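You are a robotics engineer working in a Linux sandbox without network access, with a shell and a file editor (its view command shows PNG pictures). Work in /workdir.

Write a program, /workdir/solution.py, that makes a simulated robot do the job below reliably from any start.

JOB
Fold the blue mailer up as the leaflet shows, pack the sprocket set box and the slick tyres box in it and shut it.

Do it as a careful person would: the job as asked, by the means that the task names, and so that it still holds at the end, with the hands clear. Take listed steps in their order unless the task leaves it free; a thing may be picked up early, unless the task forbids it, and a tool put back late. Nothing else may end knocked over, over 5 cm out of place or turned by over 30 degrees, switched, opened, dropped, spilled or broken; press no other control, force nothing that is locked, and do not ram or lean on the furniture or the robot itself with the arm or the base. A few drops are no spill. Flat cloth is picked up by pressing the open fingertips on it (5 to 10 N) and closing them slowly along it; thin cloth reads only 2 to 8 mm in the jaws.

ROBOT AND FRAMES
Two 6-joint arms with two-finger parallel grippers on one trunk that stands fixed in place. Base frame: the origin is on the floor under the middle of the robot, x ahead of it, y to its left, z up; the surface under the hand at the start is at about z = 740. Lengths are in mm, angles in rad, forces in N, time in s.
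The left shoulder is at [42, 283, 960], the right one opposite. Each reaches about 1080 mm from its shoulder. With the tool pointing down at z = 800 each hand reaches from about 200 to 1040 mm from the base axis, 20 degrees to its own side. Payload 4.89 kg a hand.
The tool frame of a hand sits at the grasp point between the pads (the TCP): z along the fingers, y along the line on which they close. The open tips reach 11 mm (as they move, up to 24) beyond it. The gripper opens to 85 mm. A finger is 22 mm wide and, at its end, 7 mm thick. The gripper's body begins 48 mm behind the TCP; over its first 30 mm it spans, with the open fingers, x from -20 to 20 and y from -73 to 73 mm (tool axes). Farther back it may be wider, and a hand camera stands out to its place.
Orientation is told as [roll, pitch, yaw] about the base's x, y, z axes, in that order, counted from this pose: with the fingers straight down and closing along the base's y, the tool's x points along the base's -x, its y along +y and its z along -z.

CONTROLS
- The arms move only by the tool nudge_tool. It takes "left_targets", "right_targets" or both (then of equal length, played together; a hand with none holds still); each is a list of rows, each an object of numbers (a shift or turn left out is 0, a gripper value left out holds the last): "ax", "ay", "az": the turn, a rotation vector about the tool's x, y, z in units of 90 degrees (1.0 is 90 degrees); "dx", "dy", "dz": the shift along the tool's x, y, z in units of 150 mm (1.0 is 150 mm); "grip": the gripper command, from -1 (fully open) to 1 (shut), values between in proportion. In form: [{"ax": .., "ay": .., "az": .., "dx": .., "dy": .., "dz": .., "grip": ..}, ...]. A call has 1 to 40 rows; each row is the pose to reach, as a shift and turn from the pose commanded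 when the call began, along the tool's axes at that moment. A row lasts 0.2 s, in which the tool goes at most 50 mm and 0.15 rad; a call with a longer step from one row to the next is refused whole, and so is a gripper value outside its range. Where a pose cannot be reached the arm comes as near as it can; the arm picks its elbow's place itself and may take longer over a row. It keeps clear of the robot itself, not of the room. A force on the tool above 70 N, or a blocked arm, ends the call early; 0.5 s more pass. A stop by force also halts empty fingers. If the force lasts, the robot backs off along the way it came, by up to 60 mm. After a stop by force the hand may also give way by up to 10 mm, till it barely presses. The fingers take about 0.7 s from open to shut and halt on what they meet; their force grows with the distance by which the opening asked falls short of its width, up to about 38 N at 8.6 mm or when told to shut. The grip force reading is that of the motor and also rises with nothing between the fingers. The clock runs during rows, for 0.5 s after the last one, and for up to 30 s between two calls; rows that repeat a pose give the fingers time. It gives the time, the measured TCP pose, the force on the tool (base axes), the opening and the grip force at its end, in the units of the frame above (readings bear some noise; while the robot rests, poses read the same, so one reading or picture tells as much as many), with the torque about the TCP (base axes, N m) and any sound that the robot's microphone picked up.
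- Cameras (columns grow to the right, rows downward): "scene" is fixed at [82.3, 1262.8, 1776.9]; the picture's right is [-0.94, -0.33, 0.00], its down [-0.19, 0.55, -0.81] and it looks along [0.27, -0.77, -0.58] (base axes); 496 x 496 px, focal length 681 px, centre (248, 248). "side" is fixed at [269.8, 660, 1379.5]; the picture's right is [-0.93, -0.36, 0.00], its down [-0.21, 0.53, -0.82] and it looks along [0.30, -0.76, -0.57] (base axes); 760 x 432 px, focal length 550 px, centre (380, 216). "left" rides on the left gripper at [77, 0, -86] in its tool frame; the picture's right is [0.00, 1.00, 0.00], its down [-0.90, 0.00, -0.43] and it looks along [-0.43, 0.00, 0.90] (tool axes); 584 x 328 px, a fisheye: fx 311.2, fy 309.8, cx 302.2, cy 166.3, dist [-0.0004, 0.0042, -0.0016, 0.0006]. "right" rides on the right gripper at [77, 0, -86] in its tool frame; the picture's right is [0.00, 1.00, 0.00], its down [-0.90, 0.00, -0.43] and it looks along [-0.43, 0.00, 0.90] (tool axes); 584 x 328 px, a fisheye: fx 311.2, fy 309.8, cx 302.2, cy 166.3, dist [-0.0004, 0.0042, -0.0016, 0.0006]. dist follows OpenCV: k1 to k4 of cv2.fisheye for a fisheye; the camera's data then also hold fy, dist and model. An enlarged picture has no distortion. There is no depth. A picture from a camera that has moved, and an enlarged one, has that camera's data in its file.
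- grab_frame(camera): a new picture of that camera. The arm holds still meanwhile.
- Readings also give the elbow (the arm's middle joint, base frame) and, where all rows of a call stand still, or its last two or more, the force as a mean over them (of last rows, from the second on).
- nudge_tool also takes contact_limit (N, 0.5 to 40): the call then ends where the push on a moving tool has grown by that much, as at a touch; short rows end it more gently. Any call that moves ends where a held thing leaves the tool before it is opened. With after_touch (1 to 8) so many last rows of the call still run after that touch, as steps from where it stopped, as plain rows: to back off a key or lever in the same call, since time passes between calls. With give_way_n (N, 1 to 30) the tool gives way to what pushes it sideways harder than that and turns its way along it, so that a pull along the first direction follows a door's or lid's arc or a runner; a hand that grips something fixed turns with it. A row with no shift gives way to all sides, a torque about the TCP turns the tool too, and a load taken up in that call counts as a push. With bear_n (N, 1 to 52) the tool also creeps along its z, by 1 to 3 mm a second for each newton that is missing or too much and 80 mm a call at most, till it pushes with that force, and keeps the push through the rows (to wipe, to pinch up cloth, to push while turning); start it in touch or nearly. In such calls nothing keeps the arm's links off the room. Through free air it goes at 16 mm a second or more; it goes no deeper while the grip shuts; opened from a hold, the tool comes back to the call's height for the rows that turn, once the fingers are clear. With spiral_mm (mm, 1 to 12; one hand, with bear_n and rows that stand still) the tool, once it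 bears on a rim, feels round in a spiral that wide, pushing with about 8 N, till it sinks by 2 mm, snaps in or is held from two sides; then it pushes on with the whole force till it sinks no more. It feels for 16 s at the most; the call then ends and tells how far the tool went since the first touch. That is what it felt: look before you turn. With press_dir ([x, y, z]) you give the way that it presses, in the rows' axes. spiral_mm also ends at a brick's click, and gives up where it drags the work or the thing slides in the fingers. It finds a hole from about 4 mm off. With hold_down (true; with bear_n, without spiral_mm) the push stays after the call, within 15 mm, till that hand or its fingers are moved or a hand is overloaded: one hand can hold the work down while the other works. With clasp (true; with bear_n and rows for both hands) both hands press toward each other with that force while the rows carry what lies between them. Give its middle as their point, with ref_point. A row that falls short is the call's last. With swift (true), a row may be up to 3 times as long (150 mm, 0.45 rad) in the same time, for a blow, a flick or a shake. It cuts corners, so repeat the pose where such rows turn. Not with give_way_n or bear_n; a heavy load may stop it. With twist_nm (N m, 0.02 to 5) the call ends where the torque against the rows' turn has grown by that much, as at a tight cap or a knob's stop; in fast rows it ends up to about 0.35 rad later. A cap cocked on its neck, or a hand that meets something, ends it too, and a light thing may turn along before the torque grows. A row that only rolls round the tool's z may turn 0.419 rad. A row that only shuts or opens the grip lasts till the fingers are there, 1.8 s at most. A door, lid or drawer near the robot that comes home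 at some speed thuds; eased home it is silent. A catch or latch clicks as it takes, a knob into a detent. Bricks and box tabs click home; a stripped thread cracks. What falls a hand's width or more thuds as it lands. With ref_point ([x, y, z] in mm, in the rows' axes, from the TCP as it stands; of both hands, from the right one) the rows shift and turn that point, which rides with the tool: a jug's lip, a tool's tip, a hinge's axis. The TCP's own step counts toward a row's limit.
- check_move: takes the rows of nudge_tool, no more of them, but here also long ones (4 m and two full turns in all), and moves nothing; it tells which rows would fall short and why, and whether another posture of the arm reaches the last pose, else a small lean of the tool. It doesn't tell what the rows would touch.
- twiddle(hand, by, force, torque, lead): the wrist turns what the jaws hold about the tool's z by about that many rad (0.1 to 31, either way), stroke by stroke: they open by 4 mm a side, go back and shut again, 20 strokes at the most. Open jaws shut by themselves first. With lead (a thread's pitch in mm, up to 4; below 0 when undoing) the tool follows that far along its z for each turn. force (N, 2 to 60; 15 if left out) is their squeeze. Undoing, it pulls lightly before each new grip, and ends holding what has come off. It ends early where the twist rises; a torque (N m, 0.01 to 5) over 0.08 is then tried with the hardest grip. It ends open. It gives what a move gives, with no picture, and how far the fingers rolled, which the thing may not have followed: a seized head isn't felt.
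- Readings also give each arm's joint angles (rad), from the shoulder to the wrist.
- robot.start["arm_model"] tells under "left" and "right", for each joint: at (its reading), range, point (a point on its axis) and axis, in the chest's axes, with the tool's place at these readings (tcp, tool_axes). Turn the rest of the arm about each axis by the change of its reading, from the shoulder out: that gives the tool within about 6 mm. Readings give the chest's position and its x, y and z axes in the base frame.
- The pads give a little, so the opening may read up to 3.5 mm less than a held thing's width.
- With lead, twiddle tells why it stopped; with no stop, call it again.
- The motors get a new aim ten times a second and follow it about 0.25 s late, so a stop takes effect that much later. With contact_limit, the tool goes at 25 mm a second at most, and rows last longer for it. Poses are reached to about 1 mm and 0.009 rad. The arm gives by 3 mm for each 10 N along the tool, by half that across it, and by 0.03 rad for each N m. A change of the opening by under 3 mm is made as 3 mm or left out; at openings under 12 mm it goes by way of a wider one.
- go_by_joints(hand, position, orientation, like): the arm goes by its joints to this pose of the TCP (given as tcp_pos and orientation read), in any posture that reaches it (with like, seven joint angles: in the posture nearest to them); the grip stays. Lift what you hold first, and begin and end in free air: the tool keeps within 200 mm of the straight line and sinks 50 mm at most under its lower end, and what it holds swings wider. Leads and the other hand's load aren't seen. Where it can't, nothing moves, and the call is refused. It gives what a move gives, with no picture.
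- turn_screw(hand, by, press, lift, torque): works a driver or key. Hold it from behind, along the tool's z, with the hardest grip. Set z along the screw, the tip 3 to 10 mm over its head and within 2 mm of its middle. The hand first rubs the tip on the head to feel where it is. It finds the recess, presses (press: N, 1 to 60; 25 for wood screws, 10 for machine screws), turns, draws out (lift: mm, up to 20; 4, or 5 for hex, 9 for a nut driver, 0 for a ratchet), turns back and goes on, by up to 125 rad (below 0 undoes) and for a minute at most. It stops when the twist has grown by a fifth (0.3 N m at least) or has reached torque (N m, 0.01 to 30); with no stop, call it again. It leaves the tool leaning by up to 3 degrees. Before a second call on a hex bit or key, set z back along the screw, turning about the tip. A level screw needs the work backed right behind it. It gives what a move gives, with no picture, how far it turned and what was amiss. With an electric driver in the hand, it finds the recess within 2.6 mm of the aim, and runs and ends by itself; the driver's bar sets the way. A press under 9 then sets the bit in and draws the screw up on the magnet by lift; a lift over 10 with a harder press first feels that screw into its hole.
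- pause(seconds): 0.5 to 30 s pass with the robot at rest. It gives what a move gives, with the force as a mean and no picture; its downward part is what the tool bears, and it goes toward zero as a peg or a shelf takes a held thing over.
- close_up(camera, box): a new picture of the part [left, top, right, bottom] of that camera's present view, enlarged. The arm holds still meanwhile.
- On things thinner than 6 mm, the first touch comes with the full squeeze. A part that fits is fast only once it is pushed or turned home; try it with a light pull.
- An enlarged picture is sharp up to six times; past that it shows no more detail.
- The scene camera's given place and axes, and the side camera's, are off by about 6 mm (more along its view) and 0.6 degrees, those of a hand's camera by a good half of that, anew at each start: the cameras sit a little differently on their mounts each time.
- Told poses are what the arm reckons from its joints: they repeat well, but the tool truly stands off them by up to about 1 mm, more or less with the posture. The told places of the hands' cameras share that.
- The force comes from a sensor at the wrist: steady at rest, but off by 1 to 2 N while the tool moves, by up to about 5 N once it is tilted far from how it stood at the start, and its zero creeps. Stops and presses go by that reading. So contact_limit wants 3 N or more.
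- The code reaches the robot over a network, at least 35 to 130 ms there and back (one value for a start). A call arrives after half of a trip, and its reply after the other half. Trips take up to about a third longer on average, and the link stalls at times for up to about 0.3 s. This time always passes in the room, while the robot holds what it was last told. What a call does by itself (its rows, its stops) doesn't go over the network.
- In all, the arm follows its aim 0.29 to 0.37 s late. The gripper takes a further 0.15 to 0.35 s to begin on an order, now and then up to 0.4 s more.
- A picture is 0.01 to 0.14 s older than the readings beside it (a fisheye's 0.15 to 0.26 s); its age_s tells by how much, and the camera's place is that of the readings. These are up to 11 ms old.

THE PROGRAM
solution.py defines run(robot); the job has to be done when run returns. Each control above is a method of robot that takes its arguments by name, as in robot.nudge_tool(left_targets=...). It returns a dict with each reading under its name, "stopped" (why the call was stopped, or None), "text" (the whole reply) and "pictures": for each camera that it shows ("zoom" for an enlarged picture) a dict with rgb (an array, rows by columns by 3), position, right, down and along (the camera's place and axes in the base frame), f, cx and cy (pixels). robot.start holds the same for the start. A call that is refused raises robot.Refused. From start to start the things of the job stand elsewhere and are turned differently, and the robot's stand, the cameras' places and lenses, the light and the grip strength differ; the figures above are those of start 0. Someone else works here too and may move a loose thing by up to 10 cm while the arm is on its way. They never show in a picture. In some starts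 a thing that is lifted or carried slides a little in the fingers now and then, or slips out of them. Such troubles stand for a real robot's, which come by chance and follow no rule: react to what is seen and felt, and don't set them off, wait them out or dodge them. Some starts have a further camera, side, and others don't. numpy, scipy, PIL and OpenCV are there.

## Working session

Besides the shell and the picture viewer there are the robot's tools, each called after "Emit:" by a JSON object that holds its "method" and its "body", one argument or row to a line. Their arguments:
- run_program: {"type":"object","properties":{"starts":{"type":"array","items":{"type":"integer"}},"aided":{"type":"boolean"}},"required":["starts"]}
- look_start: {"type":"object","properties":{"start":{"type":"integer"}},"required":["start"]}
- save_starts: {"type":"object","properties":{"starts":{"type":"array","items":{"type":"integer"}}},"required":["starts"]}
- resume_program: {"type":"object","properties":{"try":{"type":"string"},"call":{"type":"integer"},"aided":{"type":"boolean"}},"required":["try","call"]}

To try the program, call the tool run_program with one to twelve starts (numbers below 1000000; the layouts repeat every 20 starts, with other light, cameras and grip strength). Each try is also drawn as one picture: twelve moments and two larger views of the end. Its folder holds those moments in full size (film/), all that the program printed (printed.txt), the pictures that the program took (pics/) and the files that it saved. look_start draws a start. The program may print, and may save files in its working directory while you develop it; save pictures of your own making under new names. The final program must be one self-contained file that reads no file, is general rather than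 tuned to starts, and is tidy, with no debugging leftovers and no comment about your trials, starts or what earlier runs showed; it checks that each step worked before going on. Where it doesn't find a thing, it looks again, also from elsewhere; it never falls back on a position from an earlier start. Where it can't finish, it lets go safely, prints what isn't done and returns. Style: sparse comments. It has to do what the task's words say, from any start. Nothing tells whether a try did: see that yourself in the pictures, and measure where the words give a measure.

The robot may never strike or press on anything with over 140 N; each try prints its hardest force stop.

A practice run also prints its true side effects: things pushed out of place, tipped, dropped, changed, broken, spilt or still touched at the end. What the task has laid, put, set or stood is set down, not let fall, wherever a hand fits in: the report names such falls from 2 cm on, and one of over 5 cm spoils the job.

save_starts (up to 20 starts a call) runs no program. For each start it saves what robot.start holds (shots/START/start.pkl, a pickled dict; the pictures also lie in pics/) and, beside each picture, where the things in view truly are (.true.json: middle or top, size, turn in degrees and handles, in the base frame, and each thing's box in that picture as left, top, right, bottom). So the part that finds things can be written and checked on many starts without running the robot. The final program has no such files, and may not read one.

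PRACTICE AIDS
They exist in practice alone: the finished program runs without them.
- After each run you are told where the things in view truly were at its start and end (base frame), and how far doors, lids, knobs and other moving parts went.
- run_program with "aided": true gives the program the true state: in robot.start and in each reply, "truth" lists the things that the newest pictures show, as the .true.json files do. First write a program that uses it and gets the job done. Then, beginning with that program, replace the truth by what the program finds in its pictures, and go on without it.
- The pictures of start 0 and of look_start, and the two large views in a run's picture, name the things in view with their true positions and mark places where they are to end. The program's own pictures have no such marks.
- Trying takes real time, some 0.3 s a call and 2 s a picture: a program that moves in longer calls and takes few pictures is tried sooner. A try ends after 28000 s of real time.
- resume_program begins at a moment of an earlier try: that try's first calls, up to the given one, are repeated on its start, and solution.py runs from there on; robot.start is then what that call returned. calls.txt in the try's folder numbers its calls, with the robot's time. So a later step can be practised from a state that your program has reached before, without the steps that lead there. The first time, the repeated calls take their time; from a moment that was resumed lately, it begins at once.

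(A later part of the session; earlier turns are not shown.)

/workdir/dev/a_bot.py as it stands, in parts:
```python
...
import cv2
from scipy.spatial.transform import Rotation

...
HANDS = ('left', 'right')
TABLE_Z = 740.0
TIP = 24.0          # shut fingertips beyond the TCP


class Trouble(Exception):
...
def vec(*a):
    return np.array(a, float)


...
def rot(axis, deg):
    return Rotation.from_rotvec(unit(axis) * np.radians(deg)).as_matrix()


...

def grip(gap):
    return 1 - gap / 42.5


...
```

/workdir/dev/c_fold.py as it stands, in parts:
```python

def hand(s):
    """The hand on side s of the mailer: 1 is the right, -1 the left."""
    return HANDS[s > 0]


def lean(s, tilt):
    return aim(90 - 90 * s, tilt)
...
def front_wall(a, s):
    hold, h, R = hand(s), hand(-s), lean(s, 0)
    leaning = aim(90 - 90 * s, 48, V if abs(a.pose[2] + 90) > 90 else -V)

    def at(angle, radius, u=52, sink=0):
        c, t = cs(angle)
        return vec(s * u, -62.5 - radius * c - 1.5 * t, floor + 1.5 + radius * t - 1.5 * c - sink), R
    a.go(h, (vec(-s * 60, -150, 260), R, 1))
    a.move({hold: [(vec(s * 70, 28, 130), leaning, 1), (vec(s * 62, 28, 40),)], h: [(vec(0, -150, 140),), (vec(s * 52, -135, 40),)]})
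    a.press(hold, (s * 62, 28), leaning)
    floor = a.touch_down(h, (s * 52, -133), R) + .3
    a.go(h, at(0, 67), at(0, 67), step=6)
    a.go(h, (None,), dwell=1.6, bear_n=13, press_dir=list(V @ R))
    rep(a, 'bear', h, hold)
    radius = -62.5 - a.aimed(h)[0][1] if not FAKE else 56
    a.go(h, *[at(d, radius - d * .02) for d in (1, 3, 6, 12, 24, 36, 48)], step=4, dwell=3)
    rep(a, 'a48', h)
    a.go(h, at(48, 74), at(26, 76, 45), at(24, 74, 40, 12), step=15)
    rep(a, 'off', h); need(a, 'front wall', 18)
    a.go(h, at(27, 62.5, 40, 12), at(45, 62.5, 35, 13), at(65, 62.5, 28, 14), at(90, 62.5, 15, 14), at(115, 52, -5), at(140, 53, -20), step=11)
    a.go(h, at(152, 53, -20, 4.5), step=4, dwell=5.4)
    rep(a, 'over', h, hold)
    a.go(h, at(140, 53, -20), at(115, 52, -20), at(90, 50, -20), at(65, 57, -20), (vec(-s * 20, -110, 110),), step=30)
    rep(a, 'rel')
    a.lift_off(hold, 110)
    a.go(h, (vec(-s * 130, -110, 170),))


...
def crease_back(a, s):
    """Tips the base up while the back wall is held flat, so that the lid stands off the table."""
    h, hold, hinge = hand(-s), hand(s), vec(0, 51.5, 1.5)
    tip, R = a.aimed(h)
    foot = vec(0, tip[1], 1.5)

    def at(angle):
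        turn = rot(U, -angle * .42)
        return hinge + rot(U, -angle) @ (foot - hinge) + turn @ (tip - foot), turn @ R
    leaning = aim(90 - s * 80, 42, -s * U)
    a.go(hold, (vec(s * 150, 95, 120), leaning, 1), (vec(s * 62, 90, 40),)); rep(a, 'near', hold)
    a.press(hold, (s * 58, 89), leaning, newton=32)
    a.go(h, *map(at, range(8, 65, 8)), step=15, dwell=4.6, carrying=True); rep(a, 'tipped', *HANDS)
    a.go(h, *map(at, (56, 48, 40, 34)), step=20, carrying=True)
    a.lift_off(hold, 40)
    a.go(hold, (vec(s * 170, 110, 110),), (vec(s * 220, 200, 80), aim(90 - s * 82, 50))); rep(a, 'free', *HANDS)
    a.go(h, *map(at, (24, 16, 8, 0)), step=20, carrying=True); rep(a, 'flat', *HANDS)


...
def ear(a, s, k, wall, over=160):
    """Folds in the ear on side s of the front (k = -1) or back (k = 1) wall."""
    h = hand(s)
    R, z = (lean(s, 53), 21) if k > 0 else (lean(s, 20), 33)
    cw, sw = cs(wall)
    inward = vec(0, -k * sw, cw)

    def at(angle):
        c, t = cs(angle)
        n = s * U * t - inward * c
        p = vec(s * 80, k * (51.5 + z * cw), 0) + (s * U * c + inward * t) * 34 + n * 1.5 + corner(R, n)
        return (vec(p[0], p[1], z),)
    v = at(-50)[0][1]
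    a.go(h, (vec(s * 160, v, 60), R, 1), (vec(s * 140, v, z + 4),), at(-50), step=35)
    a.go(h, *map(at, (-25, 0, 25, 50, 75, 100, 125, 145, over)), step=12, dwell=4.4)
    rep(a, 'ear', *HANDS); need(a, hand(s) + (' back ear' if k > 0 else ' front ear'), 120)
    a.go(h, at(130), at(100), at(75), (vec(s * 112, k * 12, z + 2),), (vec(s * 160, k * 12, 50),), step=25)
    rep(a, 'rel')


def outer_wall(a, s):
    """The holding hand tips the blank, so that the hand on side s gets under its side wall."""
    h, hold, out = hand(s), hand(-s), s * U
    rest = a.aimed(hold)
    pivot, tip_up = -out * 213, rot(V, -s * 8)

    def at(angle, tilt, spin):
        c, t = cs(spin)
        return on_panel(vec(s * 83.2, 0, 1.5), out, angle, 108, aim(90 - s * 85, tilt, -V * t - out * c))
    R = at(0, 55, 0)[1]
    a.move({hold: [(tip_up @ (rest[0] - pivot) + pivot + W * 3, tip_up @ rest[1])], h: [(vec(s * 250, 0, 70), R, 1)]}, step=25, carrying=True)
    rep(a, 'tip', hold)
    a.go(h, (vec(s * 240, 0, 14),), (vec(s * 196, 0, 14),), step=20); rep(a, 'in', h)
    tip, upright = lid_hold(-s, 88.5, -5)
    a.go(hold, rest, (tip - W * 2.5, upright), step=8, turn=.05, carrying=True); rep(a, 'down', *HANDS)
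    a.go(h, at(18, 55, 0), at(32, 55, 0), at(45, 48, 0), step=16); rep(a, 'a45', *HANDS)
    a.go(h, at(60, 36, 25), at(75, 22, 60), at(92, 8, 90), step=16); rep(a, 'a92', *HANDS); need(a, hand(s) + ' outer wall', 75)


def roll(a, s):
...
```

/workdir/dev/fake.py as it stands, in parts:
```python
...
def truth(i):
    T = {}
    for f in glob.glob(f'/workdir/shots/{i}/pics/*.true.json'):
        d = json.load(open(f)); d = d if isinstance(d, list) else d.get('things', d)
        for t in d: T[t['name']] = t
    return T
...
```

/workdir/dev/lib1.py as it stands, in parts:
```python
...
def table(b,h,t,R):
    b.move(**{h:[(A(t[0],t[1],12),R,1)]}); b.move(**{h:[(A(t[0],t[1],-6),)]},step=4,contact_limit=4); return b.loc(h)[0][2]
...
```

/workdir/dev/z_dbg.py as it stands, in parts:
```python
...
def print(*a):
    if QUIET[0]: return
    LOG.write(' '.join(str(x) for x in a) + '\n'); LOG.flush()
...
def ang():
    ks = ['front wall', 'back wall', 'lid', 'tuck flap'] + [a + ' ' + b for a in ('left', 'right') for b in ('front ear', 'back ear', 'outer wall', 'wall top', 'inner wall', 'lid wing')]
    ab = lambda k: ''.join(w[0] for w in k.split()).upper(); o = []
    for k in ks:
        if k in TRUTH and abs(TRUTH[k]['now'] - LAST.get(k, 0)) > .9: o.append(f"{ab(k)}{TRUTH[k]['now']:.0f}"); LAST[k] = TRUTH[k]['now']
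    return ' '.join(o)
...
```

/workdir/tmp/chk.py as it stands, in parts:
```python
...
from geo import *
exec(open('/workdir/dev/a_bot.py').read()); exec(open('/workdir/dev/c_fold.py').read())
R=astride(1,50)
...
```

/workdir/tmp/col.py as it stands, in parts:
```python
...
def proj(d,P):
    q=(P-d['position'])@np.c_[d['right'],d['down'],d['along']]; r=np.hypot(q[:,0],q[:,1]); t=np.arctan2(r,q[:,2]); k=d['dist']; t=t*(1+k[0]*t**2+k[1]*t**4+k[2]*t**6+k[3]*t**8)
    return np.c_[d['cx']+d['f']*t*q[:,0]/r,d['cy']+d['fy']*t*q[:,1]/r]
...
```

```bash
cd /workdir && cat > dev/b_see.py <<'EOF'


def span(u0, u1, v0, v1):
    return [(u0, v0), (u1, v0), (u1, v1), (u0, v1)]


def dense(outline):
    p = np.array(outline, float)
    legs = [np.linspace(a, b, max(1, round(np.linalg.norm(b - a) / 5)), endpoint=False) for a, b in zip(p, np.roll(p, -1, 0))]
    return np.pad(np.vstack(legs), ((0, 0), (0, 1)))


def blank():
    """For each panel: its parent, a point on its crease, the axis that folds it up and its outline."""
    def both(half):
        return half + [(-u, v) for u, v in half[::-1]]
    panels = {'base': (None, 0 * U, U, span(-83.2, 83.2, -51.5, 51.5)),
              'front wall': ('base', -51.5 * V, -U, both([(80.5, -51.5), (80.5, -114), (11, -114), (8, -106), (3, -103)])),
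              'back wall': ('base', 51.5 * V, U, span(-80.5, 80.5, 51.5, 114.5)),
              'lid': ('back wall', 114.5 * V, U, span(-72, 72, 114.5, 214)),
              'tuck flap': ('lid', 214 * V, U, both([(67, 214), (67, 248), (64, 259), (56, 267), (45, 270)]))}
    ear_shape = [(80, 54.5), (123, 54.5), (127, 59), (127, 96), (102, 111), (80, 112)]
    for s in (-1, 1):
        side = hand(s) + ' '
        for name, parent, u, outline in (
                ('front ear', 'front wall', 80, [(u, -v) for u, v in ear_shape]),
                ('back ear', 'back wall', 80, ear_shape),
                ('wing', 'lid', 72, [(72, 117), (82, 119), (95, 126), (110, 140), (125, 159), (125, 188), (72, 207)]),
                ('outer wall', 'base', 83.2, span(83.2, 146.3, -53, 53)),
                ('wall top', side + 'outer wall', 146.3, span(146.3, 153, -49, 49)),
                ('inner wall', side + 'wall top', 153, [(153, -49), (213.7, -45.5), (213.7, 45.5), (153, 49)])):
            panels[side + name] = parent, s * u * U, -s * V, [(s * u, v) for u, v in outline]
    return {name: (*panel[:3], dense(panel[3])) for name, panel in panels.items()}


PANELS = blank()


def mailer_faces(pose, angles, eye):
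    """The outline of each panel's face toward the eye."""
    placed, faces = {None: (rot(W, pose[2]), vec(pose[0], pose[1], TABLE_Z + 1.5))}, []
    for name, (parent, point, axis, outline) in PANELS.items():
        R, p = placed[parent]
        if angles.get(name):
            R, p = R @ rot(axis, angles[name]), p + R @ point
            p = p - R @ point
        placed[name] = R, p
        faces.append(outline @ R.T + p + 1.5 * R[:, 2] * np.tanh((eye - p - R @ outline[0]) @ R[:, 2] / 20))
    return faces


def box_faces(pose, size, floor):
    ring = np.array(span(-.5, .5, -.5, .5)) * size[:2] @ rot(W, pose[2])[:2, :2].T + pose[:2]
    low, top = (np.c_[ring, [TABLE_Z + floor + z] * 4] for z in (0, size[2]))
    return [top] + [np.array([low[k - 1], low[k], top[k], top[k - 1]]) for k in range(4)]


def shadow(points, eye):
    """Where the lines of sight through the points meet the table."""
    return eye[:2] + (points - eye)[:, :2] * ((eye[2] - TABLE_Z) / (eye[2] - points[:, 2:]))


class View:
    """A hand camera's picture, laid onto the table's plane and sorted by colour."""
    MM, N = 1.5, 660

    def __init__(self, picture, mount, middle):
        self.picture, self.corner = picture, np.array(middle[:2]) - self.MM * self.N / 2
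        self.eye, self.axes = self.camera(mount)
        self.grid = np.stack(np.meshgrid(*[np.arange(self.N) * self.MM] * 2), -1) + self.corner
        q = self.rays(self.grid)
        r = np.hypot(q[..., 0], q[..., 1]) + 1e-9
        t = np.arctan2(r, q[..., 2])
        if picture.get('model') == 'fisheye':
            t = t * np.polyval([*picture['dist'][::-1], 1], t * t)
        else:
            t = np.tan(np.minimum(t, 1.5))
        x = picture['cx'] - .5 + picture['f'] * t * q[..., 0] / r
        y = picture['cy'] - .5 + picture.get('fy', picture['f']) * t * q[..., 1] / r
        rgb = picture['rgb'].astype(np.float32)
        self.seen = (x > 1) & (y > 1) & (x < rgb.shape[1] - 2) & (y < rgb.shape[0] - 2)
        warm = self.warmth(rgb)
        wood = np.median(rgb[(warm > .08) & (warm < .42) & (rgb[..., 1] > 50)], 0)
        rgb = cv2.remap(rgb * np.float32(vec(200, 165, 120) / wood), np.float32(x), np.float32(y), cv2.INTER_LINEAR)
        rgb = cv2.GaussianBlur(rgb, (0, 0), .8)
        warm = self.warmth(rgb)
        self.blue, self.wood = self.seen & (warm < -.07), self.seen & (warm > .13)
        self.yellow = self.seen & (warm > .35) & (rgb[..., 1] > .66 * rgb[..., 0])
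        self.grey = self.seen & ~self.blue & ~self.wood
        self.white = cv2.morphologyEx(np.uint8(self.grey & (rgb[..., 1] > 85)), cv2.MORPH_CLOSE, np.ones((9, 9))) > 0

    @staticmethod
    def warmth(rgb):
        return (rgb[..., 0] - rgb[..., 2]) / (rgb[..., 0] + rgb[..., 2] + 20)

    def camera(self, mount):
        axes = np.c_[self.picture['right'], self.picture['down'], self.picture['along']]
        return self.picture['position'] + axes @ mount[:3], axes @ Rotation.from_rotvec(np.radians(mount[3:])).as_matrix()

    def rays(self, xy):
        return (np.insert(xy, 2, TABLE_Z, -1) - self.eye) @ self.axes

    def rim(self):
        """Lines of sight to the places where blue ends on the table."""
        blue = cv2.morphologyEx(np.uint8(self.blue), cv2.MORPH_OPEN, np.ones((3, 3)))
        edge = cv2.morphologyEx(blue, cv2.MORPH_GRADIENT, cv2.getStructuringElement(cv2.MORPH_CROSS, (3, 3))) > 0
        return self.rays(self.grid[edge & (cv2.dilate(np.uint8(self.wood), np.ones((7, 7))) > 0)][::3])

    def draw(self, faces):
        mask = np.zeros((self.N, self.N), np.uint8)
        for face in faces:
            cv2.fillPoly(mask, [np.int32((shadow(face, self.eye) - self.corner) / self.MM * 16)], 1, shift=4)
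        return mask

    def slide(self, score, shape, reach, coarse=1):
        """The sum of score under the shape, for each shift of it up to reach."""
        x, y, w, h = cv2.boundingRect(np.uint8(shape != 0))
        k = int(reach / self.MM / coarse) * coarse
        w, h = w + -w % coarse, h + -h % coarse
        parts = np.pad(score, (k, k + coarse))[y:y + h + 2 * k, x:x + w + 2 * k], np.pad(shape, (0, coarse))[y:y + h, x:x + w]
        parts = [cv2.resize(np.float32(p), None, fx=1 / coarse, fy=1 / coarse, interpolation=cv2.INTER_AREA) for p in parts]
        return cv2.matchTemplate(*parts, cv2.TM_CCORR) * coarse ** 2


def search(views, scores, shape, pose, reach, turns, coarse):
    """The shift and turn of the pose at which the shape gathers the highest score."""
    best = -np.inf, pose
    for turn in turns:
        tried = pose + W * turn
        total = sum(v.slide(score, shape(v, tried), reach, coarse) for v, score in zip(views, scores))
        _, top, _, at = cv2.minMaxLoc(cv2.GaussianBlur(total, (0, 0), 1))
        if top > best[0]:
            best = top, tried + vec(*(np.array(at) - len(total) // 2) * View.MM * coarse, 0)
    return best


def settle(views, model, start, spread, gates):
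    """Fits x so that the outline of model(x) = (pose, angles, each view's mount) lies on the blue rims."""
    rims = [v.rim() for v in views]

    def laid(x):
        pose, angles, mounts = model(x)
        for view, rim, mount in zip(views, rims, mounts):
            eye, axes = view.camera(mount)
            yield shadow(eye + rim @ axes.T, eye), mailer_faces(pose, angles, eye), eye

    def pair(view, seen, faces, eye, gate):
        outlines, mask = [shadow(f, eye) for f in faces], view.draw(faces)
        along = np.vstack([np.roll(o, -1, 0) - np.roll(o, 1, 0) for o in outlines])
        normals, points = along[:, ::-1] * (1, -1) / (np.linalg.norm(along, axis=1)[:, None] + 1e-9), np.vstack(outlines)
        sides = [np.clip(np.rint((points + normals * d - view.corner) / view.MM), 0, view.N - 1).astype(int) for d in (-3, 3)]
        outer = np.flatnonzero(mask[sides[0][:, 1], sides[0][:, 0]] != mask[sides[1][:, 1], sides[1][:, 0]])
        distance, nearest = cKDTree(points[outer]).query(seen)
        near = np.flatnonzero(distance < gate + 2)
        return near, outer[nearest[near]], normals[outer[nearest[near]]]

    def gaps(x):
        return np.concatenate([((seen[i] - shadow(np.vstack(faces)[j], eye)) * n).sum(1)
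                               for (seen, faces, eye), (i, j, n) in zip(laid(x), pairs)])
    x, prior = np.array(start, float), np.diag(40 / np.square(spread))
    for gate in gates:
        pairs = [pair(view, *lay, gate) for view, lay in zip(views, laid(x))]
        r = gaps(x)
        J = np.array([gaps(x + d) - r for d in np.eye(len(x)) * .01]) / .01
        weighted = J / (1 + (3 * r / gate) ** 2)
        x = x - np.linalg.solve(weighted @ J.T + prior, weighted @ r + prior @ (x - start))
    return x


def fit_mailer(views, mounts, pose, angles, reach=130, turns=range(-35, 36, 7)):
    """Gives the blue area that the fit explains, its share of the mailer's area in view, the pose and the angles."""
    scores = [1.15 * v.blue - .85 * v.wood - .15 * v.seen for v in views]
    pose = search(views, scores, lambda v, p: v.draw(mailer_faces(p, angles, v.eye)), pose, reach, turns, 3)[1]
    free = ('front wall', 'back wall', 'lid', 'tuck flap')

    def model(x):
        return x[:3], {**angles, **dict(zip(free, x[3:]))}, mounts
    x = settle(views, model, [*pose, *[angles.get(k, 0) for k in free]], [50, 50, 20, 5, 5, 5, 5], (20, 14, 10, 7, 5, 4, 4))
    pose, angles = model(x)[:2]
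    masks = [v.draw(mailer_faces(pose, angles, v.eye)) > 0 for v in views]
    gain = sum(score[m].sum() for score, m in zip(scores, masks))
    return gain * View.MM ** 2, gain / max(1, sum((v.seen & m).sum() for v, m in zip(views, masks))), pose, angles


def fit_box(views, name, pose, reach, floor=0):
    """Gives how well the box stands out from what is round it (up to 1), and its pose."""
    colour, size = BOXES[name]

    def shape(view, p):
        inside = view.draw(box_faces(p, size, floor))
        ring = cv2.dilate(inside, np.ones((11, 11))) - inside
        return inside / max(inside.sum(), 1) - ring / max(ring.sum(), 1)
    scores = [1. * getattr(v, colour) for v in views]
    for reach, turns, coarse in ((reach, range(-90, 90, 15), 3), (24, range(-12, 13, 4), 2), (8, (-3, -1.5, 0, 1.5, 3), 1)):
        score, pose = search(views, scores, shape, pose, reach, turns, coarse)
    return score / len(views), pose
EOF
python3 - <<'EOF'
s=open('/workdir/dev/a_bot.py').read()
s=s.replace("from scipy.spatial.transform import Rotation","from scipy.spatial import cKDTree\nfrom scipy.spatial.transform import Rotation")
s=s.replace("TIP = 24.0          # shut fingertips beyond the TCP\n","TIP = 24.0          # shut fingertips beyond the TCP\nBOXES = {'sprocket set box': ('yellow', (78, 50, 18)), 'slick tyres box': ('white', (84, 46, 18))}\n")
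s=s.replace("""def grip(gap):""","""def hand(s):
    \"\"\"The hand on side s of the mailer: 1 is the right, -1 the left.\"\"\"
    return HANDS[int(s > 0)]


def grip(gap):""")
open('/workdir/dev/a_bot.py','w').write(s)
s=open('/workdir/dev/c_fold.py').read()
s=s.replace('''

def hand(s):
    """The hand on side s of the mailer: 1 is the right, -1 the left."""
    return HANDS[s > 0]
''','')
open('/workdir/dev/c_fold.py','w').write(s)
EOF
cat > tmp/v1.py <<'EOF'
import sys,time; sys.path.insert(0,'/workdir/dev')
from fake import truth,pickle,Pool
exec(open('/workdir/dev/a_bot.py').read()+open('/workdir/dev/b_see.py').read())
np.set_printoptions(precision=1,suppress=True)
def one(i):
    T=truth(i); S=pickle.load(open(f'/workdir/shots/{i}/start.pkl','rb')); t=time.time(); Z=np.zeros(6)
    views=[View(S['pictures'][h],Z,(600,0)) for h in HANDS]; t1=time.time()
    g,sh,pose,ang=fit_mailer(views,[Z,Z],vec(520,0,-90),{},260,range(-180,180,8)); t2=time.time()
    err=lambda p,k,m:vec(*(p[:2]-T[k]['centre'][:2]),(p[2]-T[k]['yaw']+m/2)%m-m/2)
    o=f"{i} {S['pictures']['left']['f']} {g:.0f} {sh:.2f} {err(pose,'blue mailer',360)} {np.array(list(ang.values()))}"
    for v,k,y in zip(views,BOXES,(300,-330)):
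        sc,p=fit_box([v],k,vec(580,y,0),200); o+=f' | {sc:.2f} {err(p,k,180)}'
    return o+f' t {t1-t:.1f} {t2-t1:.1f} {time.time()-t2:.1f}'
cv2.setNumThreads(1)
with Pool(2) as p:
    for o in p.imap(one,range(20)): print(o)
EOF
python3 tmp/v1.py
```

```text
0 311.2 130161 0.93 [ 0.4 -1.9  0. ] [ 0.2 -2.8  1.9  1.9] | 0.89 [-8.   0.5  1. ] | 0.90 [ 1.  -1.   0.5] t 0.1 0.2 0.1
1 311.2 153692 0.97 [0.6 4.7 0. ] [-7.8 -1.4  2.6  0.2] | 0.26 [29.   3.5 60. ] | 0.91 [-0.5  1.  -1. ] t 0.1 0.2 0.1
2 311.2 123652 0.98 [ 0.8 -0.7 -0.1] [-1.5 -3.6  1.8  2.6] | 0.23 [26.  -4.5 60. ] | 0.91 [-0.5 -2.5 -0.5] t 0.1 0.2 0.1
3 311.2 169641 0.96 [-1.1 -3.7  0.3] [-2.8 -1.7  1.   2.2] | 0.91 [-0.5 -2.  -0.5] | 0.88 [-2.5 -4.  -1.5] t 0.1 0.2 0.1
4 311.2 188920 0.92 [ 1.5  1.7 -0.1] [ 0.6  4.5 -5.3 -2.5] | 0.91 [ 3.  -4.5  0. ] | 0.89 [1.5 7.5 0. ] t 0.1 0.2 0.1
5 311.2 146167 0.96 [ 2.2  2.5 -0. ] [-3.1 -5.   4.1  2.6] | 0.90 [ 7.   2.  -0.5] | 0.88 [3.5 2.5 0.5] t 0.1 0.2 0.1
6 311.2 170834 0.84 [ 1.7  2.5 -0.2] [-3.5 -3.1  2.6  3.1] | 0.91 [2.  1.5 1. ] | 0.86 [ 1.   4.5 -1. ] t 0.1 0.2 0.1
7 311.2 124932 0.98 [-1.6  1.6 -0.3] [-0.5 -2.4  2.9  0.2] | 0.00 [-195.5 -293.5  -47. ] | 0.90 [-1.5  1.   0. ] t 0.1 0.2 0.1
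8 311.2 176807 0.96 [-1.7 -5.   0.5] [-1.4  2.6 -2.3 -0. ] | 0.90 [-1.  -6.   0.5] | 0.85 [ 3.  -1.5  2.5] t 0.1 0.2 0.1
9 311.2 53897 0.94 [2.3 0.8 0.2] [ 0.   0.   0.3 -0.2] | 0.42 [27.   7.5 59.5] | 0.38 [257.   93.5 -16.5] t 0.1 0.2 0.1
10 311.2 180697 0.88 [3.2 2.4 0.2] [ 2.2  0.8 -0.8 -3.5] | 0.91 [0.  0.5 0. ] | 0.56 [11.  2. -2.] t 0.1 0.3 0.1
11 311.2 84676 0.92 [ 0.4 -0.4  0.2] [-4.1 -3.1  0.4  0.1] | 0.02 [ 42.5 -19.5 -22. ] | 0.84 [ 6.  -0.5 -2. ] t 0.1 0.2 0.1
12 311.2 110958 0.96 [-0.5  2.1 -0.4] [-4.4 -4.1  3.5  4.2] | 0.91 [-3.   2.  -0.5] | 0.71 [ 2.  -3.5 -2. ] t 0.1 0.3 0.1
13 311.2 102715 0.96 [-4.2 -0.9  0. ] [ 0.  -0.4  0.9  1.6] | 0.69 [-1.5 -0.5 -3.5] | 0.81 [-1.  -4.   1.5] t 0.1 0.3 0.1
14 311.2 186383 0.90 [-2.9  7.6  0.1] [ 3.4 -1.2  0.5 -0.1] | 0.91 [-4.5  3.   0. ] | 0.85 [1.5 4.  0. ] t 0.1 0.2 0.1
15 311.2 32497 0.95 [-2.8 -0.3  0.4] [ 2.7 -0.2  0.   0. ] | 0.12 [29.5 -3.5 54. ] | 0.32 [15.  -3.  19.5] t 0.1 0.2 0.1
16 311.2 181416 0.92 [-0.2 -2.6 -0.6] [-2.7 -1.8  3.1 -0.8] | 0.87 [-0.5 -4.5  1. ] | 0.83 [-1.  -1.   1.5] t 0.1 0.2 0.1
17 311.2 59766 0.96 [-0.6  0.6 -0.7] [-2.8  0.8 -0.   0. ] | 0.90 [-0.5 -3.   2. ] | 0.48 [17.5 -0.5 36.5] t 0.1 0.2 0.1
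18 311.2 168472 0.89 [0.5 0.6 0.3] [-2.2 -3.1  2.6  0.9] | 0.90 [ 0.  -1.   0.5] | 0.88 [0.5 0.  1.5] t 0.1 0.2 0.1
19 311.2 179485 0.95 [-1.2 -1.3 -0.3] [-2.  -1.5  1.6 -0.1] | 0.89 [-0.5  0.5 -0.5] | 0.84 [ 5.5  1.  -1. ] t 0.1 0.2 0.1
```

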